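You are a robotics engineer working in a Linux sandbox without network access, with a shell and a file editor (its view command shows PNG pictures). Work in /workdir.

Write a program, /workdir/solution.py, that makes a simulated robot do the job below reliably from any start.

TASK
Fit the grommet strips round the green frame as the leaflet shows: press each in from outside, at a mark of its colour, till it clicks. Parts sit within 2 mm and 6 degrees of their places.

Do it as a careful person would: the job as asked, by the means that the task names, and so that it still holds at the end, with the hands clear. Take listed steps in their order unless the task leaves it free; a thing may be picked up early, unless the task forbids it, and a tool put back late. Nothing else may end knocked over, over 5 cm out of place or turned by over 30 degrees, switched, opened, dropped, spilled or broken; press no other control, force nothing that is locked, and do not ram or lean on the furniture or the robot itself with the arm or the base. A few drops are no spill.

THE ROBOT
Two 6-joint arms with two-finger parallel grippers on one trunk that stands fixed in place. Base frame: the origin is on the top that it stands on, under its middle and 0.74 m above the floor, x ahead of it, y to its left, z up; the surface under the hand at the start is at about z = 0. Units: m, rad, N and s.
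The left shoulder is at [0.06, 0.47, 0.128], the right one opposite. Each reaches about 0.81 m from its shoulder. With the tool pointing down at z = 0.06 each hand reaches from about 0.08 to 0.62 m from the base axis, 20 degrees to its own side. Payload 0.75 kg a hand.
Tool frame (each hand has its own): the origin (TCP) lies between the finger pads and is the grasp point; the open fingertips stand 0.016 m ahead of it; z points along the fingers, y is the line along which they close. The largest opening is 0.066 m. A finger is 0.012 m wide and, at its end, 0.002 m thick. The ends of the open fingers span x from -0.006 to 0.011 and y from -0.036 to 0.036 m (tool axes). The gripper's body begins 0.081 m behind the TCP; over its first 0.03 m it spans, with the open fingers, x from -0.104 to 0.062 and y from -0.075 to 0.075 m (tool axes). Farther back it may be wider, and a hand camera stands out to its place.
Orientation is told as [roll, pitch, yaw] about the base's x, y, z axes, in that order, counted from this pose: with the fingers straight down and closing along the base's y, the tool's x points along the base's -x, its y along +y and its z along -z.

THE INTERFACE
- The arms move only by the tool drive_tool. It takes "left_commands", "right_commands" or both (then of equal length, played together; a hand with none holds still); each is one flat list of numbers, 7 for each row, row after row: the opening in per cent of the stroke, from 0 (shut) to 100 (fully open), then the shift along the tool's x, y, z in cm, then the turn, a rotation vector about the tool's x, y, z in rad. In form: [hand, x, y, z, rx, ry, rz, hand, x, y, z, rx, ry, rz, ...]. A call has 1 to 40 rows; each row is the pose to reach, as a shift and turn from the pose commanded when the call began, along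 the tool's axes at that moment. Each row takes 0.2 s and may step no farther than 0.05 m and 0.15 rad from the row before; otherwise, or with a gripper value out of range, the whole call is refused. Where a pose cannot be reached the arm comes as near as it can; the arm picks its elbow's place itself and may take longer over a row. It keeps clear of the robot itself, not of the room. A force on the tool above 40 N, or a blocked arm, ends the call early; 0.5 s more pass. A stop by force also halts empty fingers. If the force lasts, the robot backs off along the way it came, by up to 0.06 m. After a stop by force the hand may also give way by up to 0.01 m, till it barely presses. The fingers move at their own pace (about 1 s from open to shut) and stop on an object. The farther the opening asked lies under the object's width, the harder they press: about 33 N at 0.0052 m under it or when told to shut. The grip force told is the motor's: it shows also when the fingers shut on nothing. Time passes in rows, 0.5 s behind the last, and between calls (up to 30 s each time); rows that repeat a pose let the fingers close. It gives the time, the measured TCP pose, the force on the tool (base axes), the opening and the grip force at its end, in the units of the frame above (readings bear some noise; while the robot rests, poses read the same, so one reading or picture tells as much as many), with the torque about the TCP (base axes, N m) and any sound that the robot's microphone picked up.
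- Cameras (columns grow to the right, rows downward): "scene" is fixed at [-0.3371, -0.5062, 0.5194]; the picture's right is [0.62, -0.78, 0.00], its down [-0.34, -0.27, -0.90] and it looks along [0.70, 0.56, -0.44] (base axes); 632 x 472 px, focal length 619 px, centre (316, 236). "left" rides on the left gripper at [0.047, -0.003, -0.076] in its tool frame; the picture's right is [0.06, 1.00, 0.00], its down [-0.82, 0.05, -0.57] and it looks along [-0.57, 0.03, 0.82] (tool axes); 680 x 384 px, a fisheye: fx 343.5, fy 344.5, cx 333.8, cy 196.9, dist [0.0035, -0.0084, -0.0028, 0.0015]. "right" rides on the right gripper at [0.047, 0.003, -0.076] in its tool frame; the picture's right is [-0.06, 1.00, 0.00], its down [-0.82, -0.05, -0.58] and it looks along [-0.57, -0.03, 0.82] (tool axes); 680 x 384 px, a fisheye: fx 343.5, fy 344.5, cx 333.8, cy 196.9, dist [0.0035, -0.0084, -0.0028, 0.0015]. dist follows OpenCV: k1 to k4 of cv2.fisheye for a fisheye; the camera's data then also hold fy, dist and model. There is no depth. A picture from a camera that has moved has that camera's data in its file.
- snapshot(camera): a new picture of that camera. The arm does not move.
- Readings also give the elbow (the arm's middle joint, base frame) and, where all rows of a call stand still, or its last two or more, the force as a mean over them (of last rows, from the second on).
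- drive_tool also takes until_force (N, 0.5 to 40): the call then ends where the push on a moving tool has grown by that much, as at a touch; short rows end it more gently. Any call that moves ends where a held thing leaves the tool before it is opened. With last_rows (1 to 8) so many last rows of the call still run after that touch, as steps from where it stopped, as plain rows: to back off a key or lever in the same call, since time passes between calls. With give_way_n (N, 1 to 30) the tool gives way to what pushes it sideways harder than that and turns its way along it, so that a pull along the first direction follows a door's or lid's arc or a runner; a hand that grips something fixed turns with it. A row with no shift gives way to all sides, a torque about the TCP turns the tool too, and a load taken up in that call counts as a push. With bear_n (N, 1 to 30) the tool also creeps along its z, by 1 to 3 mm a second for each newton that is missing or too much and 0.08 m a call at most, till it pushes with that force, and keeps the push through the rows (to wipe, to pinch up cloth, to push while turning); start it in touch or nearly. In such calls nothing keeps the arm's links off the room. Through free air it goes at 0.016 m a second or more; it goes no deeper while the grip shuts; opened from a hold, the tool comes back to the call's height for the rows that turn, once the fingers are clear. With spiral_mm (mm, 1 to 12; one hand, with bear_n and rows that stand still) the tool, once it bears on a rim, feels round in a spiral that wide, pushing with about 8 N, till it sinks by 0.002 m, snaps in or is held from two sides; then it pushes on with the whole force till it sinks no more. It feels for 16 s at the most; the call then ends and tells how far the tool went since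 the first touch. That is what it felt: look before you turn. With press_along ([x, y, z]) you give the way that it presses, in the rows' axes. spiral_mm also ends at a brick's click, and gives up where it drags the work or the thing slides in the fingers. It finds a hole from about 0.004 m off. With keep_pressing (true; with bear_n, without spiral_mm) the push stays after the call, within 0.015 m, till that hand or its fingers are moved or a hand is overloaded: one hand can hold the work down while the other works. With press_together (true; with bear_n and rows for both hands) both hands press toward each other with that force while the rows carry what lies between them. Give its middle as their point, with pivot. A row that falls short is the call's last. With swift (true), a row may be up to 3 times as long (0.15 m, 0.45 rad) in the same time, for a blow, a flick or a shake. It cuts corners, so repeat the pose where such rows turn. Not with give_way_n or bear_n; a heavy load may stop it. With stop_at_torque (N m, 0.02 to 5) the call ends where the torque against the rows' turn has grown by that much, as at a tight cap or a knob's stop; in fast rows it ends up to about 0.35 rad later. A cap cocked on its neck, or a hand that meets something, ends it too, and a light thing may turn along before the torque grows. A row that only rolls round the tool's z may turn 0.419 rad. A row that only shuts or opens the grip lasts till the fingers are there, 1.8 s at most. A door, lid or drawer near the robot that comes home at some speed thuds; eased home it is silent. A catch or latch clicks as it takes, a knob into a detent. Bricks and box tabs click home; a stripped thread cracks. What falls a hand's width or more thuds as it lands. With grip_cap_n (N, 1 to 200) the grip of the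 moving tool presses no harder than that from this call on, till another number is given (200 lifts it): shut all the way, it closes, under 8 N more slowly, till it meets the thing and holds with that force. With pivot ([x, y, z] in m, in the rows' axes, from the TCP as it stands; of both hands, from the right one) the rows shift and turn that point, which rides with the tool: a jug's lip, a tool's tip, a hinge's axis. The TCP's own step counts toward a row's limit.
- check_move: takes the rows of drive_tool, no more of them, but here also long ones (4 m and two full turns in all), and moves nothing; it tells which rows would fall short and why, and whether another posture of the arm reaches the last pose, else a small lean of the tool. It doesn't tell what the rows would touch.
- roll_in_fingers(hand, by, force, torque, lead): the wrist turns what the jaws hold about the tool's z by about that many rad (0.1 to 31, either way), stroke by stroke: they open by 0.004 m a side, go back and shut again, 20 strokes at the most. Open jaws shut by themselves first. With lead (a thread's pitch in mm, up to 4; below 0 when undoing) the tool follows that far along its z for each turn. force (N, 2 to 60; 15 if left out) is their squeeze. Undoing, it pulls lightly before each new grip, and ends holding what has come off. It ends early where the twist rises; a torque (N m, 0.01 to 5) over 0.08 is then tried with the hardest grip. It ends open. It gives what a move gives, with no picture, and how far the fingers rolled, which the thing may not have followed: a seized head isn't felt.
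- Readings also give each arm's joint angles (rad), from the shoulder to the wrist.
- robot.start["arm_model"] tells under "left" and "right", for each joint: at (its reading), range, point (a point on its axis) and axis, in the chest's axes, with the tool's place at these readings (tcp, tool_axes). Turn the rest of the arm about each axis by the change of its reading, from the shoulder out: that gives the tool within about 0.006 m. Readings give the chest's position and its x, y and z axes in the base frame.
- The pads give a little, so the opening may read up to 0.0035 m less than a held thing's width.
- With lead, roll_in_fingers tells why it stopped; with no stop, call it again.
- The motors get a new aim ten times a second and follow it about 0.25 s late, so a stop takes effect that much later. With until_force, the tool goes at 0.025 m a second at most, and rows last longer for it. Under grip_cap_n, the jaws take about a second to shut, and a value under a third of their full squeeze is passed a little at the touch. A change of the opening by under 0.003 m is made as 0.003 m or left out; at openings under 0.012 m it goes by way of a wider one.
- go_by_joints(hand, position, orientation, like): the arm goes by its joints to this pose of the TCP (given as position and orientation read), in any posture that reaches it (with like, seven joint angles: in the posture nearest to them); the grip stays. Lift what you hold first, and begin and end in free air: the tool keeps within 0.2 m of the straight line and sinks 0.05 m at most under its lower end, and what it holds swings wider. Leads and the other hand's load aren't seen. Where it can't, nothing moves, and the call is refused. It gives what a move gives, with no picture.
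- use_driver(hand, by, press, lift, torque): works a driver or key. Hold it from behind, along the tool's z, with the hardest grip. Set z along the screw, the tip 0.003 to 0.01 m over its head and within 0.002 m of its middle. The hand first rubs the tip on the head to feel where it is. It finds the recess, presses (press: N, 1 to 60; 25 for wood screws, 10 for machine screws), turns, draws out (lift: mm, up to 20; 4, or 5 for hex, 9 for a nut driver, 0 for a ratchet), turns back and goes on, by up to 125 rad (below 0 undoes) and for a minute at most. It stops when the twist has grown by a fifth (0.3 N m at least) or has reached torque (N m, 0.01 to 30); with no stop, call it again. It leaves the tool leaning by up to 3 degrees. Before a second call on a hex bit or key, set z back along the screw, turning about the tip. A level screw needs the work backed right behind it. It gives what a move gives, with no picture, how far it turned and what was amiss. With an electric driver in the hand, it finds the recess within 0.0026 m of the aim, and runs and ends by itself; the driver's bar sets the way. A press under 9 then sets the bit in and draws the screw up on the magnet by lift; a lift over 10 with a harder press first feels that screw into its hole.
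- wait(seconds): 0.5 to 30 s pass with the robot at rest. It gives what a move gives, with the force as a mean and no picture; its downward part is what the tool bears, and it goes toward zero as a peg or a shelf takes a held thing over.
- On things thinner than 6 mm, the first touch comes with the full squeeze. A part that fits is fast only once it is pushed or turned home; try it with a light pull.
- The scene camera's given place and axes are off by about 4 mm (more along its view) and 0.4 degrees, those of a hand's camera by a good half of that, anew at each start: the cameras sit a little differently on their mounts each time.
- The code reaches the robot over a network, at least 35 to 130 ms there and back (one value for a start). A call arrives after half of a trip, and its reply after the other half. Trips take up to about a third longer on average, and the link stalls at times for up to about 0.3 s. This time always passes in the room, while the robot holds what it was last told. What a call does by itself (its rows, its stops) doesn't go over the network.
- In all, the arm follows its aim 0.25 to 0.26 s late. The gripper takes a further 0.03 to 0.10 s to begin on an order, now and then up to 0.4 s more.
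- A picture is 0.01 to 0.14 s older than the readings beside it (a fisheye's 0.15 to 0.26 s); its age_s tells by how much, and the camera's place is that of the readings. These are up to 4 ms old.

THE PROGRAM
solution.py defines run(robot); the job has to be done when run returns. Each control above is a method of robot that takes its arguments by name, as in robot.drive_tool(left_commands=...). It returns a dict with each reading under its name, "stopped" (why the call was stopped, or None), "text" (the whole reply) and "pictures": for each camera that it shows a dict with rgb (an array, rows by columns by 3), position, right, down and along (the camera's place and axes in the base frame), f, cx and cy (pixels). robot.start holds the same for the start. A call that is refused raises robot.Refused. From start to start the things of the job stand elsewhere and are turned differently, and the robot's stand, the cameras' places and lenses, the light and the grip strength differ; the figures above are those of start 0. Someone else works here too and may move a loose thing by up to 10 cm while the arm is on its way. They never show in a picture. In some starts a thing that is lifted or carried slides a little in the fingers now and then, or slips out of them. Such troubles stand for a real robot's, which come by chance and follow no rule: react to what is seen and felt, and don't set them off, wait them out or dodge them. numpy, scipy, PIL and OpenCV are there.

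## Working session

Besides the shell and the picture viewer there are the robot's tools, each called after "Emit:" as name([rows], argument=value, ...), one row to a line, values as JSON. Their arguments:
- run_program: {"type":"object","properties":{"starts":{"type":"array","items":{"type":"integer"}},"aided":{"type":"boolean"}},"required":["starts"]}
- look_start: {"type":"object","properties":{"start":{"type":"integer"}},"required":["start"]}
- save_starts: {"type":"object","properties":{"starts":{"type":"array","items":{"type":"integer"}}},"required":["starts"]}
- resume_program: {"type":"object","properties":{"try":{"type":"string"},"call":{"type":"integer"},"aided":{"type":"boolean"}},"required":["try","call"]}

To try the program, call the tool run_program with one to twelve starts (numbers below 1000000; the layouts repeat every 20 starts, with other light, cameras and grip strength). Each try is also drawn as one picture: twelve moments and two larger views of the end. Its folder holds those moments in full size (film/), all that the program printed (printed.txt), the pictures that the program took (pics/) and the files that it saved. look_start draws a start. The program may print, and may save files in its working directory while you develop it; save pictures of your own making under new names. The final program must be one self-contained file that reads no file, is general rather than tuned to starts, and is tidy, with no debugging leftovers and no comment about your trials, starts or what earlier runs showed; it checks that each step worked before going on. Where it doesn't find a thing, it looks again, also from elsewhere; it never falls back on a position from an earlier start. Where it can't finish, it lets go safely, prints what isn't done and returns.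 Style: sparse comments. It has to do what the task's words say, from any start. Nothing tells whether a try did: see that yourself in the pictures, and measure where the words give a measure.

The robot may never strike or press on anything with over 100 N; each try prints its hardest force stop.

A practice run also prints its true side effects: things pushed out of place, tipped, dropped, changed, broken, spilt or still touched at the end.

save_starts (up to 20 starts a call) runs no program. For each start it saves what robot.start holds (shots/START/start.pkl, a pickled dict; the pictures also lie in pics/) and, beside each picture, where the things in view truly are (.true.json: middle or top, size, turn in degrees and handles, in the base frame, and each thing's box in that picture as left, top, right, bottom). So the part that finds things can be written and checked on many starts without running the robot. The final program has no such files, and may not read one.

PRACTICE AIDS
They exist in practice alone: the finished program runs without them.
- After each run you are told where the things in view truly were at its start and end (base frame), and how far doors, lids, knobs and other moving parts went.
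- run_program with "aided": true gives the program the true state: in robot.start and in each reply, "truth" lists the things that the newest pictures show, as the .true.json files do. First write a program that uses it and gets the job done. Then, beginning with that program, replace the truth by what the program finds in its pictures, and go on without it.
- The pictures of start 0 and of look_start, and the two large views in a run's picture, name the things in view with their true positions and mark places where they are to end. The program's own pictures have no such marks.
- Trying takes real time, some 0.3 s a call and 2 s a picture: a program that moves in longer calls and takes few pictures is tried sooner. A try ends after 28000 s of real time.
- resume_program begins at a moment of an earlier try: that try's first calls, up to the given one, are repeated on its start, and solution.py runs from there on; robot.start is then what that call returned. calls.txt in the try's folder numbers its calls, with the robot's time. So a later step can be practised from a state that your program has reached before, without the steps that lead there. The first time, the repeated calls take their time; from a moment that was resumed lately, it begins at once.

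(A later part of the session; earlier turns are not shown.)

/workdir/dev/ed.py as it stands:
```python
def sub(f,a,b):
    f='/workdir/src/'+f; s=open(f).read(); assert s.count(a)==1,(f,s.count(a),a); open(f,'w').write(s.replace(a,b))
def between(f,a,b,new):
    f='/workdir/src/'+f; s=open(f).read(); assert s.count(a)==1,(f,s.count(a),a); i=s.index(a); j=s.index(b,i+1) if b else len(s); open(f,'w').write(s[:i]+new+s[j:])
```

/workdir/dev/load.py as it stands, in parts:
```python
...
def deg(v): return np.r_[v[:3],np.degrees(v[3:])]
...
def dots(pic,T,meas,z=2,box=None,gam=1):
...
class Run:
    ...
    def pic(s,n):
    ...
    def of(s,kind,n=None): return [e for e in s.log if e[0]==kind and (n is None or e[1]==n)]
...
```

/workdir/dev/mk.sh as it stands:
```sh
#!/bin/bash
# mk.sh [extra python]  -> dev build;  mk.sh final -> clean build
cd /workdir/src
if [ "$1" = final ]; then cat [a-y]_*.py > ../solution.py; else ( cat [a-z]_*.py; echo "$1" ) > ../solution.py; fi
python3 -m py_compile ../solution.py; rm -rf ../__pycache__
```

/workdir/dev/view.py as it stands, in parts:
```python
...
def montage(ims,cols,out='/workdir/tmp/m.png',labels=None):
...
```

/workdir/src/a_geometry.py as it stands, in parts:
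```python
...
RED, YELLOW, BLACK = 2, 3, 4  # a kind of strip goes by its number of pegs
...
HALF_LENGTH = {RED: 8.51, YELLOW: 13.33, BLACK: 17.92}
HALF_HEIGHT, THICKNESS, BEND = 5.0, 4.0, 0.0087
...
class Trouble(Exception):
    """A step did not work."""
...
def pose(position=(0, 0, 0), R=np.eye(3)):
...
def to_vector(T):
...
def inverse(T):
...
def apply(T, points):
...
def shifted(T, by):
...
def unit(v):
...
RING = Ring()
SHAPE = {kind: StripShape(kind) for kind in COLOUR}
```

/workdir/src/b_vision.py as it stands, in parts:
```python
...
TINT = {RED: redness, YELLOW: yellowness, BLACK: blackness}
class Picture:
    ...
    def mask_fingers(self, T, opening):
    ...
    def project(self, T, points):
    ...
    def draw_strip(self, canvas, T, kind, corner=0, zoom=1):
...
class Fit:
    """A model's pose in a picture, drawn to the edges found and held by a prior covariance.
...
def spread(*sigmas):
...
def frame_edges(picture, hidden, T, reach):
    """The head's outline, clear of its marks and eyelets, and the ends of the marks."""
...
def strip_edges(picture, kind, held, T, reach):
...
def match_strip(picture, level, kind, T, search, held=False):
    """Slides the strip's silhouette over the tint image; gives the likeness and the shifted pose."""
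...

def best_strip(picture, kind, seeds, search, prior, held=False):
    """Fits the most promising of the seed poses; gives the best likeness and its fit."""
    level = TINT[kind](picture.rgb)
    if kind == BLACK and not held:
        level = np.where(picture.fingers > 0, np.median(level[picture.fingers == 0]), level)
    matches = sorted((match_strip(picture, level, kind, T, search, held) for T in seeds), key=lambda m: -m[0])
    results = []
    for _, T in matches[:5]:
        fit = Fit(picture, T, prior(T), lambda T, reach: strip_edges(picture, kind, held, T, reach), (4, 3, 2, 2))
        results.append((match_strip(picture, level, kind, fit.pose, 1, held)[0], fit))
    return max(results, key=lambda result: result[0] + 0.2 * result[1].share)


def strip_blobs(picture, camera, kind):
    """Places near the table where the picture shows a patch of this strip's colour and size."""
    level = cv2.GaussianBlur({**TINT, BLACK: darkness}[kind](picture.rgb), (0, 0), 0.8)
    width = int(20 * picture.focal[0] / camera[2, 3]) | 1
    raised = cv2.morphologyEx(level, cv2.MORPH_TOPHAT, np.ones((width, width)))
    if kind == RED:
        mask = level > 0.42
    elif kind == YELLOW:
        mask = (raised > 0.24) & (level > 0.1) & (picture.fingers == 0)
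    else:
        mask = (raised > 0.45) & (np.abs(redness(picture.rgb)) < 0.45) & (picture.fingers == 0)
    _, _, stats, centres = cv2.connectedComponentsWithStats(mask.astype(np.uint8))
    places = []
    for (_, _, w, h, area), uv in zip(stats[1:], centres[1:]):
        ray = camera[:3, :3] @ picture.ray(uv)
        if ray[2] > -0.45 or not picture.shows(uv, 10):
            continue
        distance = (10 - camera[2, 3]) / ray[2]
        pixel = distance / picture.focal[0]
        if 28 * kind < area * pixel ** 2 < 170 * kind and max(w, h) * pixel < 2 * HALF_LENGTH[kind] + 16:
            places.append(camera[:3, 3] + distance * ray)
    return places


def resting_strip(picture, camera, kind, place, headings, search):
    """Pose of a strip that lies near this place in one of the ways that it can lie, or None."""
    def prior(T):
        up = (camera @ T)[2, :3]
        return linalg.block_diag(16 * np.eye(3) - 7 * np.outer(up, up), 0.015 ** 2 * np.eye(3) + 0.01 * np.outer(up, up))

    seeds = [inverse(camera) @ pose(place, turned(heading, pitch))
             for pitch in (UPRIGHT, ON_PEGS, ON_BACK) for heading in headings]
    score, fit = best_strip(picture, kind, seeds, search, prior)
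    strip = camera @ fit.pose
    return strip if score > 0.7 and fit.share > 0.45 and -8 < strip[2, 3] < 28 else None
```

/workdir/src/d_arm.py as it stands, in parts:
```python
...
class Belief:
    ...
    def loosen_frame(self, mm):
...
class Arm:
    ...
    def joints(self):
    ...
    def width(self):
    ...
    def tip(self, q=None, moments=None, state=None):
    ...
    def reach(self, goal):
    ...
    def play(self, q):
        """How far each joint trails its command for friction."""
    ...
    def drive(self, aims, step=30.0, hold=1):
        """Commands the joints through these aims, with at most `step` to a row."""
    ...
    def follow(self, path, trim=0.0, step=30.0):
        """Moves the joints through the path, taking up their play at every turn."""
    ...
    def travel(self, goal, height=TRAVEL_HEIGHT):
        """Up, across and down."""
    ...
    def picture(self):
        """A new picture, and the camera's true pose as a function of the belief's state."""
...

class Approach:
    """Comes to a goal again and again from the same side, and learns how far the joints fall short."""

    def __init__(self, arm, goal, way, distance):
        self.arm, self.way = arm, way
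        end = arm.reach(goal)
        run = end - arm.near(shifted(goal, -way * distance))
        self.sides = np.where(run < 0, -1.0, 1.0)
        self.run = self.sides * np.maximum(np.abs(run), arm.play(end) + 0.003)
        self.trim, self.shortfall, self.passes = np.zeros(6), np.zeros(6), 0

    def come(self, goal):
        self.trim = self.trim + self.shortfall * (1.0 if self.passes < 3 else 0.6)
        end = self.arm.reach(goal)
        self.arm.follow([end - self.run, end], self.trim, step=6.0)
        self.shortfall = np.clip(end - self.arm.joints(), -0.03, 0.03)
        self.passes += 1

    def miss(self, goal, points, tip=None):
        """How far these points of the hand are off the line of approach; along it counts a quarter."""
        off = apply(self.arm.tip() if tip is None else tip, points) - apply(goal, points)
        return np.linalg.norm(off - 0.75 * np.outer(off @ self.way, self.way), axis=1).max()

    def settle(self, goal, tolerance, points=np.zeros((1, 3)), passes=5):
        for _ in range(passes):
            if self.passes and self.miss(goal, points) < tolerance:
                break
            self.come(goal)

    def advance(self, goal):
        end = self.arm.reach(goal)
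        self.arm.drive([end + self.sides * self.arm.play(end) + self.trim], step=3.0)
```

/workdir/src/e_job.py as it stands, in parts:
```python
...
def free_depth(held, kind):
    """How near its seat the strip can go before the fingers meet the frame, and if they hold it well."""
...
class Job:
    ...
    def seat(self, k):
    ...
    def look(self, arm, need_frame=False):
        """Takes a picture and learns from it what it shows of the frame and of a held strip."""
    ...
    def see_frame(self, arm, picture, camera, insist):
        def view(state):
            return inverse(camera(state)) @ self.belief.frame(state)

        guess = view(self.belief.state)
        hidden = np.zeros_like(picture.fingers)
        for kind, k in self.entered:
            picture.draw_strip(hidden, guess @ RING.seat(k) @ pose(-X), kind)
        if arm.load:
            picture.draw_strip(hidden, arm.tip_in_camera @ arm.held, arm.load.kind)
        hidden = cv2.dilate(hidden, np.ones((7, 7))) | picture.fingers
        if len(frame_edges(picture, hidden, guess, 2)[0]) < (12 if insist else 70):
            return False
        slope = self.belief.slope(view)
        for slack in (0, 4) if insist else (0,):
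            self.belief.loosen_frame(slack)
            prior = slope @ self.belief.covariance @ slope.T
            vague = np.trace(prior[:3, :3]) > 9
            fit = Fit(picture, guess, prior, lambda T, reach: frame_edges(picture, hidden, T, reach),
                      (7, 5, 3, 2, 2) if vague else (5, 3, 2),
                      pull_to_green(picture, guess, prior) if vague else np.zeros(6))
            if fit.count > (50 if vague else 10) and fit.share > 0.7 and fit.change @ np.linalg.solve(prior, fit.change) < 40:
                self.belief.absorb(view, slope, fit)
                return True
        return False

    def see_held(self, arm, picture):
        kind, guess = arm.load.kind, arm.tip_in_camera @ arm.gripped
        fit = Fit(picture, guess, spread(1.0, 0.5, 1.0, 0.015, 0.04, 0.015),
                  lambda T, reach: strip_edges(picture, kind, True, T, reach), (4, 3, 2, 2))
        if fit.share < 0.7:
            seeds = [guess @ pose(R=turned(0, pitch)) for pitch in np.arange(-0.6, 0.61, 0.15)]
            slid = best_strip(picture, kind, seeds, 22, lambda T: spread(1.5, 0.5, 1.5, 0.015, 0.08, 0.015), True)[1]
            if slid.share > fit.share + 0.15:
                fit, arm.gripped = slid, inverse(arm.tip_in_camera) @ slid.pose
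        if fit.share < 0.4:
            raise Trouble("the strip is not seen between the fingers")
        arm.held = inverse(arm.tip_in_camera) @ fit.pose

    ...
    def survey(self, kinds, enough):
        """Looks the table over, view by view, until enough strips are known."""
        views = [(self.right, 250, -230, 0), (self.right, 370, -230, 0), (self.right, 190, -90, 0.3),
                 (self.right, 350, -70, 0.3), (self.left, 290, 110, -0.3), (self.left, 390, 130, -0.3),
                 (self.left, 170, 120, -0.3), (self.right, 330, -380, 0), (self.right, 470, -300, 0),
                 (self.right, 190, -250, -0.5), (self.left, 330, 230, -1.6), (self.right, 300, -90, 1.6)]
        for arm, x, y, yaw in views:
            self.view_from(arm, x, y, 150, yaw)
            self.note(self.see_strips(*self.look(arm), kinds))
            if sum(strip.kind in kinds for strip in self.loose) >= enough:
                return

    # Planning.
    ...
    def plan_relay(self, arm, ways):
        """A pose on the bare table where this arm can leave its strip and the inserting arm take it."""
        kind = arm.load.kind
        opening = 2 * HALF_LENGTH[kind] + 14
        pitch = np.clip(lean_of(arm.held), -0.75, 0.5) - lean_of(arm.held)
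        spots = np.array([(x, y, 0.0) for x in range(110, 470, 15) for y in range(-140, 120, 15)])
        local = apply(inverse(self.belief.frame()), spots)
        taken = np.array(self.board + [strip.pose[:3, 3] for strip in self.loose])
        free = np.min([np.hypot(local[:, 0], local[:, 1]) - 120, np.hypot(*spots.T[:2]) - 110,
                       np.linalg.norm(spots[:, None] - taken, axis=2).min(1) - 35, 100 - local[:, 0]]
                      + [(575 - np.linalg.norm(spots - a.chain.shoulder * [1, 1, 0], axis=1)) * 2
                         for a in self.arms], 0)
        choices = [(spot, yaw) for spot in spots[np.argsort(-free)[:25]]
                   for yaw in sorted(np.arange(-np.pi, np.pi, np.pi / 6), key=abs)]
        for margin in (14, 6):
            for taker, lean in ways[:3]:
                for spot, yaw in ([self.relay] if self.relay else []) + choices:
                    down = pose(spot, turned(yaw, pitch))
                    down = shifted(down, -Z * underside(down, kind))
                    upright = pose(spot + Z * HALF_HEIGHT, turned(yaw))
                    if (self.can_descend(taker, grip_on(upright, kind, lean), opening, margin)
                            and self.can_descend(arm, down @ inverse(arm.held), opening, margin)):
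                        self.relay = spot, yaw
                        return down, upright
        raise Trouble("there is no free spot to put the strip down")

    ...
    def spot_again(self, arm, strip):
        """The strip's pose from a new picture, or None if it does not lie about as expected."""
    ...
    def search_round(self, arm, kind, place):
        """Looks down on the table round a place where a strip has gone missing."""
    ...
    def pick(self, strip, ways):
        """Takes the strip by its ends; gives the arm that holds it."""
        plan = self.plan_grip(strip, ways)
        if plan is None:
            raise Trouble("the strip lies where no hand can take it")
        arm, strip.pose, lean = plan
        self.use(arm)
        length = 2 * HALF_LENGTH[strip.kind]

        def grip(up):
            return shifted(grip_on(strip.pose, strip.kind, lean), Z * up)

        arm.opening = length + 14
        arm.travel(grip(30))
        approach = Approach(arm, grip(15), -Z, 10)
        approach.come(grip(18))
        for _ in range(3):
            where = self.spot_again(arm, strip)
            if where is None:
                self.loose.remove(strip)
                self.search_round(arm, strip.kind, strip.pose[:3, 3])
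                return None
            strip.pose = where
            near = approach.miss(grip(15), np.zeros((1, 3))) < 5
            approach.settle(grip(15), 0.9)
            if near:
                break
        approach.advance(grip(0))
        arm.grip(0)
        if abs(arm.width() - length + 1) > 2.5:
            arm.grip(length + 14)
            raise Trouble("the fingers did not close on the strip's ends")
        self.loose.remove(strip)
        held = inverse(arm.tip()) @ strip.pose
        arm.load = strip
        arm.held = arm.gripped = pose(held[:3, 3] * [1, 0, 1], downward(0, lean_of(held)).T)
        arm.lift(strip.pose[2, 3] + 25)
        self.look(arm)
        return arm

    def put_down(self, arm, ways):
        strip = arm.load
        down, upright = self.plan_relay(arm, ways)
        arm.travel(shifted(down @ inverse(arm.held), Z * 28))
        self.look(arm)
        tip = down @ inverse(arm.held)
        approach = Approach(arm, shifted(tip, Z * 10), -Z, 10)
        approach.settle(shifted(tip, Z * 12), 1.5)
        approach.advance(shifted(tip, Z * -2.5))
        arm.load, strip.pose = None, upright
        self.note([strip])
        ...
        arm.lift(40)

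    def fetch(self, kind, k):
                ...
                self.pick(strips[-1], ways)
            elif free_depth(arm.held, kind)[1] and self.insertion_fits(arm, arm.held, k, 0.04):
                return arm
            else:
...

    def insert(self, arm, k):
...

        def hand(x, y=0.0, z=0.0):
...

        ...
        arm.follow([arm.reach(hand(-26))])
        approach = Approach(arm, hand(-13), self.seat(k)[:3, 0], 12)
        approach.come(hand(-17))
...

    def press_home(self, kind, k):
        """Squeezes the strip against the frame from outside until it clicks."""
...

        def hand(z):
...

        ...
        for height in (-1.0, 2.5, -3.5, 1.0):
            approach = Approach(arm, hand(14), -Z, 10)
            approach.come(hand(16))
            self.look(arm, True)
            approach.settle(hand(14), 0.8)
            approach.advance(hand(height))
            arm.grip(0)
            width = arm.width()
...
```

```bash
cd /workdir/dev; python3 - <<'EOF'
from ed import *
between('b_vision.py','def best_strip','def strip_blobs','''def strip_fits(picture, kind, seeds, search, prior, held=False):
    """Fits the most promising of the seed poses; gives each fit with its likeness."""
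    level = TINT[kind](picture.rgb)
    if kind == BLACK and not held:
        level = np.where(picture.fingers > 0, np.median(level[picture.fingers == 0]), level)
    matches = sorted((match_strip(picture, level, kind, T, search, held) for T in seeds), key=lambda m: -m[0])
    fits = [Fit(picture, T, prior(T), lambda T, reach: strip_edges(picture, kind, held, T, reach), (4, 3, 2, 2))
            for _, T in matches[:5]]
    return [(match_strip(picture, level, kind, fit.pose, 1, held)[0], fit) for fit in fits]


''')
sub('b_vision.py','''    score, fit = best_strip(picture, kind, seeds, search, prior)
''','''    score, fit = max(strip_fits(picture, kind, seeds, search, prior),
                     key=lambda r: r[0] + 0.35 * r[1].share - 0.06 * abs((camera @ r[1].pose)[2, 0]))
''')
sub('e_job.py','''            slid = best_strip(picture, kind, seeds, 22, lambda T: spread(1.5, 0.5, 1.5, 0.015, 0.08, 0.015), True)[1]
''','''            fits = strip_fits(picture, kind, seeds, 22, lambda T: spread(1.5, 0.5, 1.5, 0.015, 0.08, 0.015), True)
            slid = max(fits, key=lambda r: r[0] + 0.35 * r[1].share)[1]
''')
between('d_arm.py','class Approach',None,'''class Approach:
    """Keeps the joints on one side of their play along a short way, and learns how far they fall short."""

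    def __init__(self, arm, start, end):
        self.arm, self.way = arm, unit((end - start)[:3, 3])
        q = arm.reach(end)
        run = (q - arm.near(start)) * 10 / np.linalg.norm((end - start)[:3, 3])
        self.sides = np.where(run < 0, -1.0, 1.0)
        self.run = self.sides * np.maximum(np.abs(run), arm.play(q) + 0.003)
        self.trim, self.passes = np.zeros(6), 0

    def learn(self, q, gain):
        self.trim = self.trim + gain * np.clip(q - self.arm.joints(), -0.03, 0.03)

    def come(self, goal):
        """Backs off and comes to the goal again."""
        q = self.arm.reach(goal)
        self.arm.follow([q - self.run, q], self.trim, step=6.0)
        self.learn(q, (1.0, 0.7, 0.45, 0.35)[min(self.passes, 3)])
        self.passes += 1

    def miss(self, goal, points=np.zeros((1, 3))):
        """How far these points of the hand are off the line of approach; along it counts a quarter."""
        off = apply(self.arm.tip(), points) - apply(goal, points)
        return np.linalg.norm(off - 0.75 * np.outer(off @ self.way, self.way), axis=1).max()

    def settle(self, goal, tolerance):
        for _ in range(4):
            if self.passes and self.miss(goal) < tolerance:
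                break
            self.come(goal)

    def advance(self, goal):
        """Goes on to the goal; gives the distance that is left."""
        q = self.arm.reach(goal)
        self.arm.drive([q + self.sides * self.arm.play(q) + self.trim], step=4.0)
        return (goal - self.arm.tip())[:3, 3] @ self.way

    def insist(self, goal):
        self.learn(self.arm.reach(goal), 1.0)
        return self.advance(goal)


''')
sub('e_job.py','''        if len(frame_edges(picture, hidden, guess, 2)[0]) < (12 if insist else 70):
            return False
''','''        expected = len(frame_edges(picture, hidden, guess, 2)[0])
        if expected < (10 if insist else 70):
            return False
''')
sub('e_job.py','''            vague = np.trace(prior[:3, :3]) > 9
''','''            vague = expected > 60 and np.trace(prior[:3, :3]) > 9
''')
sub('e_job.py','if fit.count > (50 if vague else 10) and fit.share > 0.7','if fit.count > min(0.6 * expected, 50) and fit.share > 0.65')
between('e_job.py','        arm.opening = length + 14\n','        arm.grip(0)\n        if abs(arm.width() - length','''        arm.opening = length + 14
        arm.travel(grip(30))
        approach = Approach(arm, grip(15), grip(0))
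        approach.come(grip(18))
        planned = strip.pose
        for _ in range(3):
            where = self.spot_again(arm, strip)
            if where is None:
                self.loose.remove(strip)
                return self.search_round(arm, strip.kind, strip.pose[:3, 3])
            strip.pose = where
            if np.linalg.norm(to_vector(inverse(planned) @ where) / [14, 14, 14, 0.25, 0.25, 0.25]) > 1:
                return
            near = approach.miss(grip(15)) < 5
            approach.settle(grip(15), 1.0)
            if near:
                break
        if approach.advance(grip(0)) > 1.2:
            approach.insist(grip(0))
''')
sub('e_job.py','''        """Takes the strip by its ends; gives the arm that holds it."""''','''        """Takes the strip by its ends, unless it turns out to lie otherwise than planned."""''')
sub('e_job.py','''        self.look(arm)
        return arm

    def put_down''','''        self.look(arm)

    def put_down''')
sub('e_job.py','''        approach = Approach(arm, shifted(tip, Z * 10), -Z, 10)
        approach.settle(shifted(tip, Z * 12), 1.5)
''','''        approach = Approach(arm, shifted(tip, Z * 12), tip)
        approach.come(shifted(tip, Z * 18))
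''')
sub('e_job.py','''            elif free_depth(arm.held, kind)[1] and self.insertion_fits''','''            elif arm.load.kind == kind and free_depth(arm.held, kind)[1] and self.insertion_fits''')
sub('e_job.py',"for spot, yaw in ([self.relay] if self.relay else []) + choices:","for spot, yaw in choices:")
between('e_job.py','        approach = Approach(arm, hand(-13)','    def press_home','''        approach = Approach(arm, hand(-13), hand(-2))
        approach.come(hand(-18))
        for nudge in self.NUDGES:
            for _ in range(4):
                aimed = hand(-13, *nudge)
                approach.come(aimed)
                self.look(arm, True)
                if not free_depth(arm.held, kind)[1]:
                    raise Trouble("the strip has slid in the fingers")
                pegs = apply(arm.held, SHAPE[kind].tips)
                if approach.miss(hand(-13, *nudge), pegs) < 1.0 and approach.miss(aimed, pegs) < 1.2:
                    break
            if self.push_in(approach, hand(0.8 - free_depth(arm.held, kind)[0], *nudge), k):
                arm.load = None
                self.entered.append((kind, k))
                arm.grip(2 * HALF_LENGTH[kind] + 8)
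                here, out = arm.tip(), -self.seat(k)[:3, 0]
                arm.follow([arm.near(shifted(here, out * a + Z * b)) for a, b in ((6, 3), (12, 22))], step=8.0)
                return
            approach.come(hand(-16))
        raise Trouble("the pegs did not find their holes")

    def push_in(self, approach, goal, k):
        """Pushes, and harder while the pegs go on; tells whether they went in up to their catch."""
        trim = approach.trim
        left = approach.advance(goal)
        for stuck in (7.0, 4.5, 3.0):
            if not 1.3 < left < stuck:
                break
            left = approach.insist(goal)
        approach.trim = trim
        self.belief.loosen_frame(0.4)
        there = inverse(self.seat(k)) @ approach.arm.tip() @ approach.arm.held
        return left < 2.0 and np.abs(there[1:3, 3]).max() < 2.5

''')
sub('e_job.py','approach = Approach(arm, hand(14), -Z, 10)','approach = Approach(arm, hand(14), hand(height))')
sub('e_job.py','''            approach.settle(hand(14), 0.8)
            approach.advance(hand(height))
''','''            approach.settle(hand(14), 1.0)
            if approach.advance(hand(height)) > 1.5:
                approach.insist(hand(height))
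''')
EOF
./mk.sh "PLACES = [PLACES[i] for i in (0,3,6,10)]"
```

```text
(no output)
```

Emit:
run_program(starts=[0], aided=true)

```text
start 0: the program ran to its end; ended at 1119 s after 745 calls; force stops 0; side effects: rim strip13 is still touched; picture: runs/028_start0/film.png
truly, at the start (base frame, m): frame jig middle [0.34, 0.309, 0.049], turned -90.0 degrees; short grommet strip middle [0.278, -0.312, 0.013], turned -87.0 degrees; short grommet strip middle [0.275, -0.25, 0.013], turned -87.0 degrees; medium grommet strip middle [0.336, -0.309, 0.013], turned -87.0 degrees; medium grommet strip middle [0.333, -0.247, 0.013], turned -87.0 degrees; long grommet strip middle [0.393, -0.295, 0.013], turned -87.0 degrees; long grommet strip middle [0.388, -0.213, 0.013], turned -87.0 degrees; long grommet strip middle [0.384, -0.131, 0.013], turned -87.0 degrees; long grommet strip middle [0.438, -0.292, 0.013], turned -87.0 degrees; long grommet strip middle [0.433, -0.21, 0.013], turned -87.0 degrees; long grommet strip middle [0.428, -0.129, 0.013], turned -87.0 degrees; medium grommet strip middle [0.329, -0.185, 0.013], turned -87.0 degrees; medium grommet strip middle [0.326, -0.123, 0.013], turned -87.0 degrees; short grommet strip middle [0.271, -0.188, 0.013], turned -87.0 degrees; short grommet strip middle [0.268, -0.127, 0.013], turned -87.0 degrees; grommet strip board middle [0.34, -0.216, 0.006], turned -87.0 degrees
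truly, at the end (base frame, m): frame jig middle [0.338, 0.307, 0.049], turned -92.0 degrees; short grommet strip middle [0.278, -0.313, 0.013], turned -87.0 degrees; short grommet strip middle [0.275, -0.251, 0.013], turned -87.0 degrees; medium grommet strip middle [0.336, -0.309, 0.013], turned -87.0 degrees; medium grommet strip middle [0.333, -0.247, 0.013], turned -87.0 degrees; long grommet strip middle [0.393, -0.295, 0.013], turned -87.0 degrees; long grommet strip middle [0.388, -0.213, 0.013], turned -87.0 degrees; long grommet strip middle [0.384, -0.131, 0.013], turned -87.0 degrees; long grommet strip middle [0.438, -0.293, 0.013], turned -87.0 degrees; long grommet strip middle [0.433, -0.211, 0.013], turned -87.0 degrees; long grommet strip middle [0.179, -0.037, 0.005], turned -150.0 degrees; medium grommet strip middle [0.329, -0.186, 0.013], turned -87.0 degrees; medium grommet strip middle [0.473, 0.119, 0.013], turned 172.0 degrees; short grommet strip middle [0.271, -0.189, 0.013], turned -87.0 degrees; short grommet strip middle [0.287, 0.32, 0.193], turned -108.0 degrees; grommet strip board middle [0.34, -0.216, 0.006], turned -87.0 degrees
black strip at hole 23: the frame is not seen where it was
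black strip at hole 23: the frame is not seen where it was
black strip at hole 23: the frame is not seen where it was
black strip at hole 23: the frame is not seen where it was
black strip at hole 23: the frame is not seen where it was
black strip at hole 23: the frame is not seen where it was
black strip at hole 23: the frame is not seen where it was
Not done: the black strip at hole 23.
black strip at hole -35: the frame is not seen where it was
black strip at hole -35: the frame is not seen where it was
black strip at hole -35: the frame is not seen where it was
black strip at hole -35: the frame is not seen where it was
black strip at hole -35: the frame is not seen where it was
black strip at hole -35: the frame is not seen where it was
black strip at hole -35: the frame is not seen where it was
Not done: the black strip at hole -35.
yellow strip at hole 17.5: the frame is not seen where it was
yellow strip at hole 17.5: the frame is not seen where it was
yellow strip at hole 17.5: the frame is not seen where it was
yellow strip at hole 17.5: the frame is not seen where it was
yellow strip at hole 17.5: the frame is not seen where it was
yellow strip at hole 17.5: the frame is not seen where it was
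yellow strip at hole 17.5: the strip is not in its holes
Not done: the yellow strip at hole 17.5.
red strip at hole 8: the frame is not seen where it was
red strip at hole 8: the pegs did not find their holes
red strip at hole 8: the pegs did not find their holes
red strip at hole 8: the pegs did not find their holes
red strip at hole 8: the pegs did not find their holes
red strip at hole 8: the pegs did not find their holes
red strip at hole 8: the strip has slid in the fingers
Not done: the red strip at hole 8.
calls 745 sim 1119.3 real 724 cpu 28 done 0 troubles 28
```

```bash
cd /workdir; sed -n 17,75p runs/028_start0/trace.txt | cut -c1-150; grep -n "=====" runs/028_start0/trace.txt
```

```text
  24   56.8 ===== black 23 frame [347.99  95.63  -0.31]
  24   56.8  ways [('l', 0.22), ('l', 0.29), ('l', 0.36), ('l', 0.43)]
  24   56.8  PICK
  24   56.8   plan_grip b[ 436 -133    9] 2/0 ('right', -0.15)
  26   65.5   come [ 0.99 -1.77 -3.15] trim [ 1 -8  2  6 -2 -4]
  27   65.5   spot [-6.    0.36  3.39  0.3  -0.28  1.04] 0.28
  28   68.7   come [ 0.92 -0.17  0.08] trim [ 3 -8  2  5  0 -2]
  29   68.7   spot [ 0.01  0.04 -0.14  0.13  0.32  0.08] 0.54
  30   70.6    advance [ 0.16 -0.34 -0.37] F [0.9 0.3 2.7]
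  31   72.8   grip r 0.00 -> 34.80
  33   74.2    held [-4.03  0.04 -3.63] lean -0.14 d [ 0.48 -0.06 -0.14  0.18 -0.75 -0.17] 66 0.92
  33   74.2  PUT_DOWN
  33   74.2   relay [185. -35.   0.] -60.00
  35   81.7    held [-3.88  0.02 -3.76] lean -0.14 d [-0.13  0.02  0.12 -0.03  0.22 -0.03] 72 1.00
  36   84.4   come [ 3.77 -2.72 -5.99] trim [  2 -16   4  16  -6  -3]
  37   86.0    advance [ 1.77 -0.2   3.06] F [0.8 1.  7.8]
  38   88.4   grip r 49.84 -> 49.80
  39   89.8  PICK
  39   89.8   plan_grip b[185 -35   5] -60/-0 ('left', 0.22)
  42  106.3   come [ 2.61  1.48 -5.03] trim [  1 -10   1  11   0   0]
  43  106.3   spot [ 2.19  2.27  2.15 -0.2  -0.09 -0.59] 1.00
  44  110.4   come [-0.83 -0.37  0.39] trim [ -1 -11   4  12  -2  -1]
  45  112.0    advance [-0.84 -0.88  0.9 ] F [ 0.4 -1.1  2.9]
  46  113.8   grip l 0.00 -> 34.80
  48  115.2    held [-5.43  0.04 -2.  ] lean 0.22 d [ 0.14 -0.02 -0.19 -0.12 -0.46  0.19] 91 1.00
  48  115.2  INSERT left 23
  51  124.7    held [-5.62 -0.01 -1.1 ] lean 0.24 d [ 0.17  0.05 -0.82  0.1  -0.83  0.01] 89 0.95
  51  124.7    frame l True [ 1.4  -0.42 -0.29 -0.09 -0.18 -0.07] 25 0.76 m2 1
  53  127.9   come [ 0.21 -0.27 -2.51] trim [ 1 -6  4 -3 -4  0]
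  54  130.5   come [-0.93 -0.84  0.25] trim [ 3 -7  6 -4 -5  4]
  55  130.5    held [-5.63 -0.02 -1.18] lean 0.23 d [0.02 0.02 0.04 0.01 0.37 0.02] 87 0.96
  55  130.5    frame l True [-0.02  0.04 -0.02 -0.   -0.   -0.05] 23 0.88 m2 0
  55  130.5   REL tips [-14.88  -0.41   0.35] [ 0.    0.44 -0.07] TRUE [-14.2   0.6   0. ] yaw -0 tilt 89
  56  132.3    advance [-2.05 -0.33  0.92] F [ 11.7 -11.3  -3.7]
  57  132.3   REL tips [-4.38 -0.17  0.54] [0.21 0.63 0.01] TRUE [-3.7  0.1  0. ] yaw -0 tilt 89
  58  133.4    advance [-2.07 -0.34  1.03] F [ 8.1 -6.6 -4.4]
  59  133.4   REL tips [-4.4  -0.3   0.58] [0.16 0.71 0.05] TRUE [-3.7  0.1  0. ] yaw -0 tilt 89
  60  134.5    advance [-1.94 -0.43  1.01] F [ 11.1 -10.   -6. ]
  61  134.5   REL tips [-4.31 -0.29  0.67] [0.14 0.71 0.06] TRUE [-2.8  0.4  0. ] yaw -0 tilt 89
  62  135.6    advance [4.97 5.73 1.18] F [ 5.4 -6.3 -6.9]
  63  135.6   REL tips [3.09 5.86 1.1 ] [ 0.04 -0.21 -0.65] TRUE [-5.3 -0.9  0. ] yaw 1 tilt 88
  64  138.9   come [-0.07 -0.21  0.3 ] trim [ 3 -5  4 -5 -3  4]
  65  141.8   come [ 0.95  0.59 -0.58] trim [ 3 -5  3 -5 -3  3]
  66  141.8    held [-5.61  0.   -1.23] lean 0.22 d [ 0.   -0.02 -0.01 -0.15  0.72  0.01] 85 0.94
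  66  141.8    frame l False [0. 0. 0. 0. 0. 0.] 0 0.00 m2 0
  66  141.8    TROUBLE look the frame is not seen where it was
  66  141.8  RECOVER
  68  145.5   grip l 0.00 -> 34.80
  69  147.3  ways [('l', 0.22), ('l', 0.29), ('l', 0.36), ('l', 0.43)]
  69  147.3  INSERT left 23
  71  149.4    held [-5.54 -0.02 -1.35] lean 0.23 d [-0.08  0.01  0.17  0.21 -0.52 -0.1 ] 90 0.99
  71  149.4    frame l False [-3.82 -1.74  0.06 -0.01  0.01  0.02] 10 0.29 m2 1
  71  149.4    TROUBLE look the frame is not seen where it was
  71  149.4  RECOVER
  72  151.2   grip l 0.00 -> 34.80
  73  152.4  ways [('l', 0.22), ('l', 0.29), ('l', 0.36), ('l', 0.43)]
  73  152.4  INSERT left 23
  75  154.4    held [-5.57 -0.02 -1.24] lean 0.23 d [ 0.03 -0.   -0.12 -0.07  0.1  -0.  ] 87 0.96
  75  154.4    frame l False [-4.02 -1.34  0.05 -0.01  0.01  0.02] 9 0.25 m2 0
17:  24   56.8 ===== black 23 frame [347.99  95.63  -0.31]
108:  93  177.9 ===== black -35 frame [348.29  95.42  -0.32]
159: 122  224.1 ===== yellow 17.50 frame [348.29  95.42  -0.32]
314: 265  533.2 ===== red 8 frame [344.2   96.13  -2.53]
```

```bash
cd /workdir; for r in 020 021 022 024 025; do echo "== $r"; cut -c1-200 runs/${r}_start0/printed.txt | tail -14; done; sed -n 159,200p runs/028_start0/trace.txt | grep -v "come\|held" | cut -c1-150 | head -5; awk 'NR>=270 && NR<=345' runs/028_start0/trace.txt | grep -v "ways\|RECOVER" | cut -c1-150
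```

```text
== 020
0 [0. 0. 0.] [ 2.78 -3.68  1.84] 0.0348 [] [([0.371, -0.02, 0.085], 15.0, 90)]
1 [-2.21  0.57 -0.32] [  9.71 -11.66   2.09] 0.0348 [] [([0.371, -0.022, 0.085], 15.0, 90)]
2 [-6.59  0.76 -0.64] [  8.79 -11.55   0.44] 0.0348 [] [([0.372, -0.026, 0.084], 15.0, 90)]
3 [-9.01  1.16 -1.77] [ 8.67 -9.36 -0.12] 0.0348 [] [([0.372, -0.029, 0.084], 15.0, 90)]
4 [-12.94   0.95  -0.86] [  9.48 -12.45   0.7 ] 0.0348 [] [([0.373, -0.033, 0.085], 15.0, 90)]
5 [-15.26   0.63   0.24] [  8.99 -11.91   0.86] 0.0348 [] [([0.374, -0.035, 0.086], 15.0, 90)]
6 [-19.2    0.62   0.45] [ 6.08 -8.18 -0.28] 0.0348 [] [([0.375, -0.039, 0.086], 15.0, 90)]
7 [-21.42  -0.03   1.96] [  8.01 -11.88   0.01] 0.0348 [] [([0.376, -0.041, 0.088], 15.0, 90)]
8 [-24.83   0.44   2.28] [  8.76 -12.36   1.06] 0.0348 [] [([0.376, -0.044, 0.088], 15.0, 90)]
9 [-27.74   0.17   3.24] [  8.44 -11.86   1.64] 0.0348 [] [([0.378, -0.046, 0.089], 15.0, 90)]
== 021
a [344.14  96.02  82.9   -1.37   0.46  -2.23] 111
top [344.93  94.53  83.44  -1.03  -0.36  -1.21] 60
side [344.31  96.94  82.47  -1.35   0.34  -1.01] 71
in [346.12  97.54  84.49  -0.75  -0.1   -0.99] 56
side2 [344.22  97.3   83.55  -1.21   0.5   -1.03] 79
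== 022
a [-0.14  2.95  6.7   0.67 -7.15  0.29] [([0.372, -0.019, 0.085], 15.0, 90)]
  fine 6 [-0.35 -0.17 -0.46  0.01  0.63 -0.14]
b [ 0.75 -0.37  7.84 -0.2  -0.05  0.28] [([0.372, -0.019, 0.085], 15.0, 90)]
  fine 6 [ 0.69  1.04 -0.4   0.33 -0.37  0.18]
c [-0.03  0.67  1.74 -0.05  0.51 -0.01] [([0.372, -0.019, 0.085], 15.0, 90)]
0.0168 0.0 [3.4, 7.6, -2.0] ['stops so far: 1, the hardest at 40 N']
g0 [ 0.42  0.91  2.5   0.    0.36 -0.03] [([0.372, -0.019, 0.085], 15.0, 90)]
0.0124 32.5 [2.2, 3.4, -5.9] ['heard: snap', 'stops so far: 1, the hardest at 40 N']
g1 [ 2.54  0.88  2.78 -0.21  0.13  0.03] [([0.371, -0.018, 0.085], 15.0, 89)]
0.0124 33.2 [1.7, 2.3, -3.8] ['stops so far: 1, the hardest at 40 N']
g2 [ 2.53  0.87  2.78 -0.21  0.14  0.03] [([0.371, -0.018, 0.085], 15.0, 89)]
0.0292 0.0 [1.3, 2.8, 1.4] ['stops so far: 1, the hardest at 40 N']
g3 [ 2.44  1.01  2.77 -0.2   0.15  0.03] [([0.371, -0.018, 0.085], 15.0, 90)]
== 024
  fine 5 [-0.46  0.34 -0.07  0.12  0.62 -0.13]
  fine 8 [ 0.75  1.22  1.28  0.34 -0.4   0.05]
-4 [-0.75  1.68 -4.9   0.7   0.3  -0.07]
    0.0124 33.4 [ 2.25  3.69 -3.49  0.73  0.04  0.04] ['heard: snap', 'stops so far: 1, the hardest at 40 N']
== 025
  fine 2 [0.63 0.2  0.68 0.11 0.17 0.02]
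  fine 8 [-0.53 -1.28 -0.67 -0.58  0.05  0.28]
-0.7 [ 1.72 -1.43 -0.23 -0.86 -0.12 -0.17]
    0.0126 33.6 [ 2.25 -1.09 -0.13 -0.98 -0.14  0.05] ['heard: snap', 'stops so far: 1, the hardest at 40 N']
 122  224.1 ===== yellow 17.50 frame [348.29  95.42  -0.32]
 122  224.1  ways [('l', -0.05), ('l', 0.05), ('l', 0.15), ('l', 0.22)]
 122  224.1  PUT_DOWN
 122  224.1   relay [185. -35.   0.] -60.00
 126  236.6    advance [ 0.45 -0.7   4.5 ] F [ 2.4 -3.9  9.9]
 229  472.3    advance [ 1.01 -0.09  0.31] F [-0.9 -1.5  3. ]
 230  474.3   grip l 0.00 -> 25.40
 232  475.7    held [-3.3  -0.09 -3.42] lean -0.04 d [-0.04  0.1  -0.43 -0.01 -0.37  0.03] 53 0.88
 232  475.7  INSERT left 17.50
 235  486.5    held [-3.03 -0.15 -4.27] lean -0.08 d [-0.11  0.05  0.72  0.02  2.23 -0.04] 53 0.88
 235  486.5    frame l False [-3.71 -8.19  0.12  0.09  0.09  4.59] 19 0.56 m2 2
 235  486.5    TROUBLE look the frame is not seen where it was
 236  488.2   grip l 0.00 -> 25.40
 237  489.6  INSERT left 17.50
 239  491.9    held [-3.25 -0.06 -3.8 ] lean -0.06 d [ 0.15 -0.08 -0.4  -0.04 -1.16  0.07] 59 0.98
 239  491.9    frame l False [-3.57  1.29 -0.08 -0.02 -0.02 -0.95] 30 0.64 m2 0
 239  491.9    TROUBLE look the frame is not seen where it was
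 240  493.7   grip l 0.00 -> 25.40
 241  495.1  INSERT left 17.50
 243  497.4    held [-2.78 -0.09 -4.69] lean -0.14 d [-0.1   0.    0.64  0.23  4.62 -0.08] 51 0.94
 243  497.4    frame l True [-3.55 -0.21  0.4  -0.05  0.06 -1.46] 29 0.67 m2 0
 245  500.7   come [ 0.24 -0.15 -2.63] trim [  1   2 -13  -4  10   3]
 246  503.3   come [-0.47  0.13 -0.27] trim [ 2 -4 -2 -6  3 -1]
 247  503.3    held [-3.34 -0.07 -3.66] lean -0.06 d [ 0.25 -0.02 -0.76  0.02 -4.8  -0.07] 60 1.00
 247  503.3    frame l True [-0.03  0.11  0.29 -0.03 -0.14 -0.09] 30 0.68 m2 1
 247  503.3   REL tips [-13.06   0.32  -0.74] [-0.02 -5.21  0.38] TRUE [-17.8  -0.1  -1. ] yaw 1 tilt 96
 248  504.9    advance [-3.31 -0.16  0.52] F [ 16.7 -13.5   0. ]
 249  504.9   REL tips [-5.18  0.25  0.66] [0.59 0.51 0.36] TRUE [-10.8  -0.4   1. ] yaw 1 tilt 90
 250  506.0    advance [-3.36 -0.25  0.65] F [ 5.  -2.5 -8.8]
 251  506.0   REL tips [-5.41  0.34  0.74] [0.67 0.65 0.44] TRUE [-10.8  -0.4   1. ] yaw 1 tilt 90
 252  507.1    advance [-0.92  0.89  2.26] F [ 3.  -0.7 -8.9]
 253  507.1   REL tips [-2.96  1.14  2.57] [0.25 0.6  0.04] TRUE [-8.8 -0.5  2. ] yaw 1 tilt 83
 254  509.0   grip l 34.66 -> 34.80
 255  511.0  PRESS_HOME
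 255  511.0   pinch left [ 0.  0. -1.]
 257  517.2   grip l 32.00 -> 31.40
 258  520.2   come [-1.65 -0.43 -4.6 ] trim [-2 -4 -8 -2  5  0]
 259  520.2    frame l True [-5.17  0.15  0.76  0.12  0.54 -0.41] 81 0.95 m2 11
 260  524.4   come [ 0.07 -0.58  1.46] trim [-2 -3 -7 -2  5  0]
 261  526.2    advance [0.76 0.06 0.24] F [ 0.2 -1.5  2.9]
 262  528.6   grip l 0.00 -> 8.00
 263  530.6   grip l 32.00 -> 32.00
 264  532.0   TROUBLE press_home the strip is not in its holes
 265  533.2 FAILED 17.50
 265  533.2 ===== red 8 frame [344.2   96.13  -2.53]
 265  533.2  PICK
 265  533.2   plan_grip r[ 273 -129    9] 4/0 ('right', -0.15)
 268  544.2   come [ 3.34 -1.9  -1.05] trim [ 4 -7  5 13 -7 -5]
 269  544.2   spot [-2.98  0.74  4.62  0.36  0.09 -0.78] 0.45
 270  547.0   come [-0.55  0.17 -1.21] trim [  1  -7   2  18  -2 -11]
 271  547.0   spot [-0.07  0.15 -0.44 -0.14 -0.14  0.13] 0.87
 272  548.7    advance [-0.57  0.27  0.31] F [0.9 0.5 4.4]
 273  550.7   grip r 0.00 -> 16.00
 275  552.1    held [-6.3   0.06 -3.78] lean -0.14 d [ 0.35 -0.09 -0.46  0.14 -0.37 -0.17] 33 0.92
 275  552.1  PUT_DOWN
 275  552.1   relay [170.  55.   0.] -0.00
 277  558.1    held [-6.26  0.02 -3.79] lean -0.14 d [-0.05  0.03  0.01  0.08  0.   -0.08] 30 0.83
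 278  561.4   come [ 3.99 -3.06 -8.89] trim [  2 -18   1  16  -4  -6]
 279  563.0    advance [2.44 0.73 3.42] F [1.8 3.4 8.6]
 280  565.7   grip r 31.02 -> 31.00
 281  567.1  PICK
 281  567.1   plan_grip r[170  55   5] -0/-0 ('left', -0.15)
 284  579.5   come [ 0.89  0.22 -0.53] trim [-3 -1 -2 12  2 -6]
 285  579.5   spot [ 2.33 -1.56  1.07 -0.05 -0.02 -0.58] 0.49
 286  582.5   come [-0.9  0.2 -0.5] trim [-4 -1 -2 11  2 -6]
 287  584.1    advance [0.68 0.01 0.08] F [ 0.1 -1.   3.1]
 288  585.9   grip l 0.00 -> 16.00
 290  587.3    held [-3.77 -0.02 -2.18] lean -0.14 d [ 0.23  0.03 -0.71  0.01 -0.46  0.04] 31 0.89
 290  587.3  INSERT left 8
 293  597.2    held [-3.46 -0.06 -2.71] lean -0.13 d [-0.35  0.04  0.59  0.04 -0.97  0.11] 37 1.00
 293  597.2    frame l True [-0.49 -0.36 -0.28  0.06 -0.05  0.  ] 25 0.71 m2 1
 295  600.7   come [ 0.46 -0.8  -1.61] trim [  2   3 -10  -6   9   1]
 296  603.1   come [-0.07  0.5   0.82] trim [ 3  0 -4 -9  2  5]
 297  603.1    held [-3.79 -0.12 -2.2 ] lean -0.15 d [ 0.36  0.05 -0.58  0.02  1.02 -0.14] 35 1.00
 297  603.1    frame l False [-0.89 -0.26 -0.1   0.01 -0.02  0.06] 7 0.41 m2 0
```

```bash
cd /workdir; cp solution.py tmp/sol028.py; printf 'def run(robot):\n    print(robot.start["text"][:300])\n' > solution.py
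```

```text
(no output)
```

Emit:
resume_program(try="runs/028_start0", call=58, aided=true)

```text
start 0: the program ran to its end; ended at 133 s after 0 calls; force stops 0; side effects: rim strip9 is still touched; frame jig is still touched; picture: runs/029_start0/film.png
truly, at the start (base frame, m): frame jig middle [0.34, 0.309, 0.049], turned -90.0 degrees; short grommet strip middle [0.278, -0.312, 0.013], turned -87.0 degrees; short grommet strip middle [0.275, -0.25, 0.013], turned -87.0 degrees; medium grommet strip middle [0.336, -0.309, 0.013], turned -87.0 degrees; medium grommet strip middle [0.333, -0.247, 0.013], turned -87.0 degrees; long grommet strip middle [0.393, -0.295, 0.013], turned -87.0 degrees; long grommet strip middle [0.388, -0.213, 0.013], turned -87.0 degrees; long grommet strip middle [0.384, -0.131, 0.013], turned -87.0 degrees; long grommet strip middle [0.438, -0.292, 0.013], turned -87.0 degrees; long grommet strip middle [0.433, -0.21, 0.013], turned -87.0 degrees; long grommet strip middle [0.428, -0.129, 0.013], turned -87.0 degrees; medium grommet strip middle [0.329, -0.185, 0.013], turned -87.0 degrees; medium grommet strip middle [0.326, -0.123, 0.013], turned -87.0 degrees; short grommet strip middle [0.271, -0.188, 0.013], turned -87.0 degrees; short grommet strip middle [0.268, -0.127, 0.013], turned -87.0 degrees; grommet strip board middle [0.34, -0.216, 0.006], turned -87.0 degrees
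truly, at the end (base frame, m): frame jig middle [0.34, 0.309, 0.049], turned -90.0 degrees; short grommet strip middle [0.278, -0.313, 0.013], turned -87.0 degrees; short grommet strip middle [0.275, -0.251, 0.013], turned -87.0 degrees; medium grommet strip middle [0.336, -0.309, 0.013], turned -87.0 degrees; medium grommet strip middle [0.333, -0.247, 0.013], turned -87.0 degrees; long grommet strip middle [0.393, -0.295, 0.013], turned -87.0 degrees; long grommet strip middle [0.388, -0.213, 0.013], turned -87.0 degrees; long grommet strip middle [0.384, -0.131, 0.013], turned -87.0 degrees; long grommet strip middle [0.438, -0.293, 0.013], turned -87.0 degrees; long grommet strip middle [0.433, -0.211, 0.013], turned -87.0 degrees; long grommet strip middle [0.445, 0.06, 0.085], turned 76.0 degrees; medium grommet strip middle [0.329, -0.186, 0.013], turned -87.0 degrees; medium grommet strip middle [0.326, -0.124, 0.013], turned -87.0 degrees; short grommet strip middle [0.271, -0.189, 0.013], turned -87.0 degrees; short grommet strip middle [0.268, -0.127, 0.013], turned -87.0 degrees; grommet leaflet middle [0.614, 0.044, 0.133], turned -88.0 degrees
t: 133.4
left_position: [0.4497, 0.0623, 0.0981]
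left_orientation: [-0.035, 0.248, 2.952]
left_force: [7.4, -7.7, -5.7]
left_torque: [-0.08, -0.12, -0.14]
left_gripper_width: 0.0348
left_finger_force: 32.9
left_joint angles: [0.873, 0.661, 0.0, 1.031, -0.192, 1.281, -2.416]
left_elbow: [0.2089, 0.29
```

```bash
cd /workdir/dev; cat > t34.py <<'EOF'
from load import *
r=Run(sys.argv[1]); ims=[]
for n in map(int,sys.argv[2:]):
    e=r.of('frame',n)[0]; guess,prior,entered,load_,w=e[11]; tip=e[7]; p=r.pic(n); p.mask_fingers(tip,w)
    hidden=np.zeros_like(p.fingers)
    for kind,k in entered: p.draw_strip(hidden,guess@RING.seat(k)@pose(-X),kind)
    if load_: p.draw_strip(hidden,tip@load_[1],load_[0])
    hidden=cv2.dilate(hidden,np.ones((7,7)))|p.fingers
    fit=Fit(p,guess,prior,lambda T,reach:frame_edges(p,hidden,T,reach),(5,3,2)); print(n,fit.count,round(fit.share,2),deg(fit.change))
    ims.append(dots(p,fit.pose,frame_edges(p,hidden,fit.pose,2),4,(255,130,425,235),.7))
montage(ims,2,labels=sys.argv[2:])
EOF
python3 t34.py 028 51 55 243 247 293 297
```

```text
51 25 0.76 [ 1.4  -0.42 -0.29 -0.09 -0.18 -0.07]
55 23 0.88 [-0.02  0.04 -0.02 -0.   -0.   -0.05]
243 29 0.67 [-3.55 -0.21  0.4  -0.05  0.06 -1.46]
247 30 0.68 [-0.03  0.11  0.29 -0.03 -0.14 -0.09]
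293 25 0.71 [-0.49 -0.36 -0.28  0.06 -0.05  0.  ]
297 8 0.47 [-0.2  -0.25  0.24 -0.04 -0.04 -0.01]
```

View /workdir/tmp/m.png

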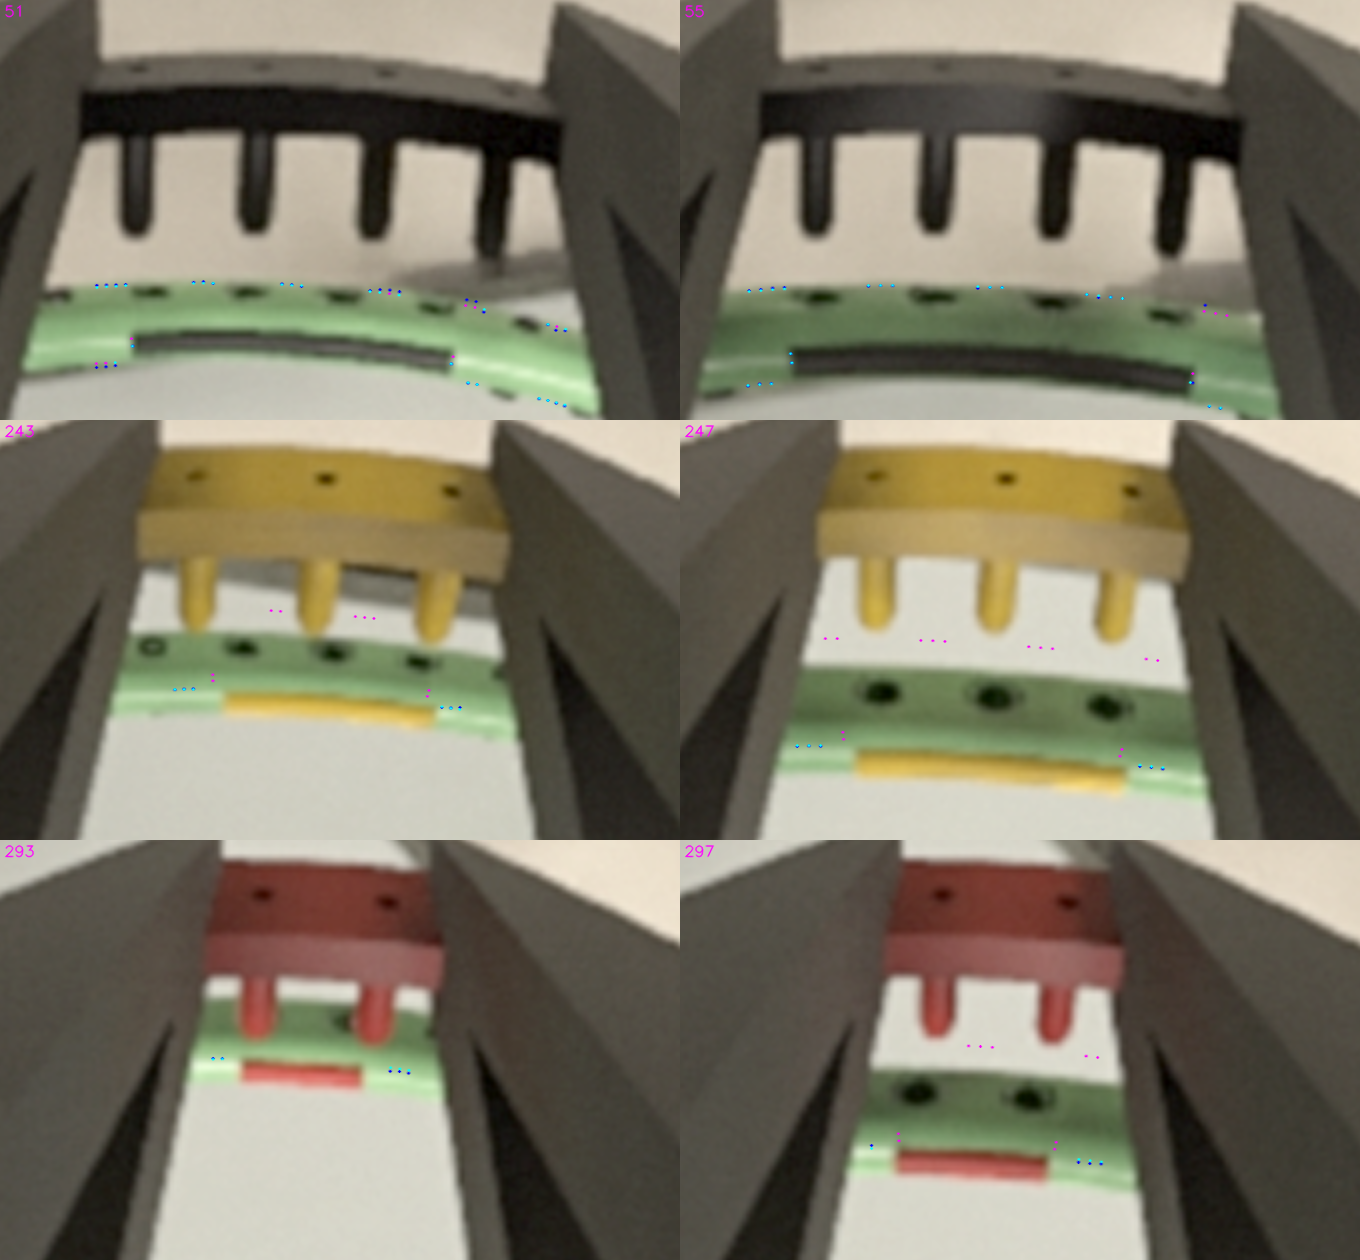

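```bash
cd /workdir/dev; cat > t35.py <<'EOF'
from load import *
r=Run(sys.argv[1]); ims=[]
for n in map(int,sys.argv[2:]):
    _,_,side,kind,g,T,tip=r.of('held',n)[0]; p=r.pic(n)
    im=dots(p,T,strip_edges(p,kind,True,T,2),5,None,.7)
    for u in p.project(T,SHAPE[kind].roots-X*THICKNESS): cv2.circle(im,tuple(((u+.5)*5).astype(int)),2,(0,255,0),-1)
    ims.append(im[125*5:200*5,270*5:405*5])
montage(ims,2,labels=sys.argv[2:])
EOF
python3 t35.py 028 235 239 243 247 293 297
```

```text
(no output)
```

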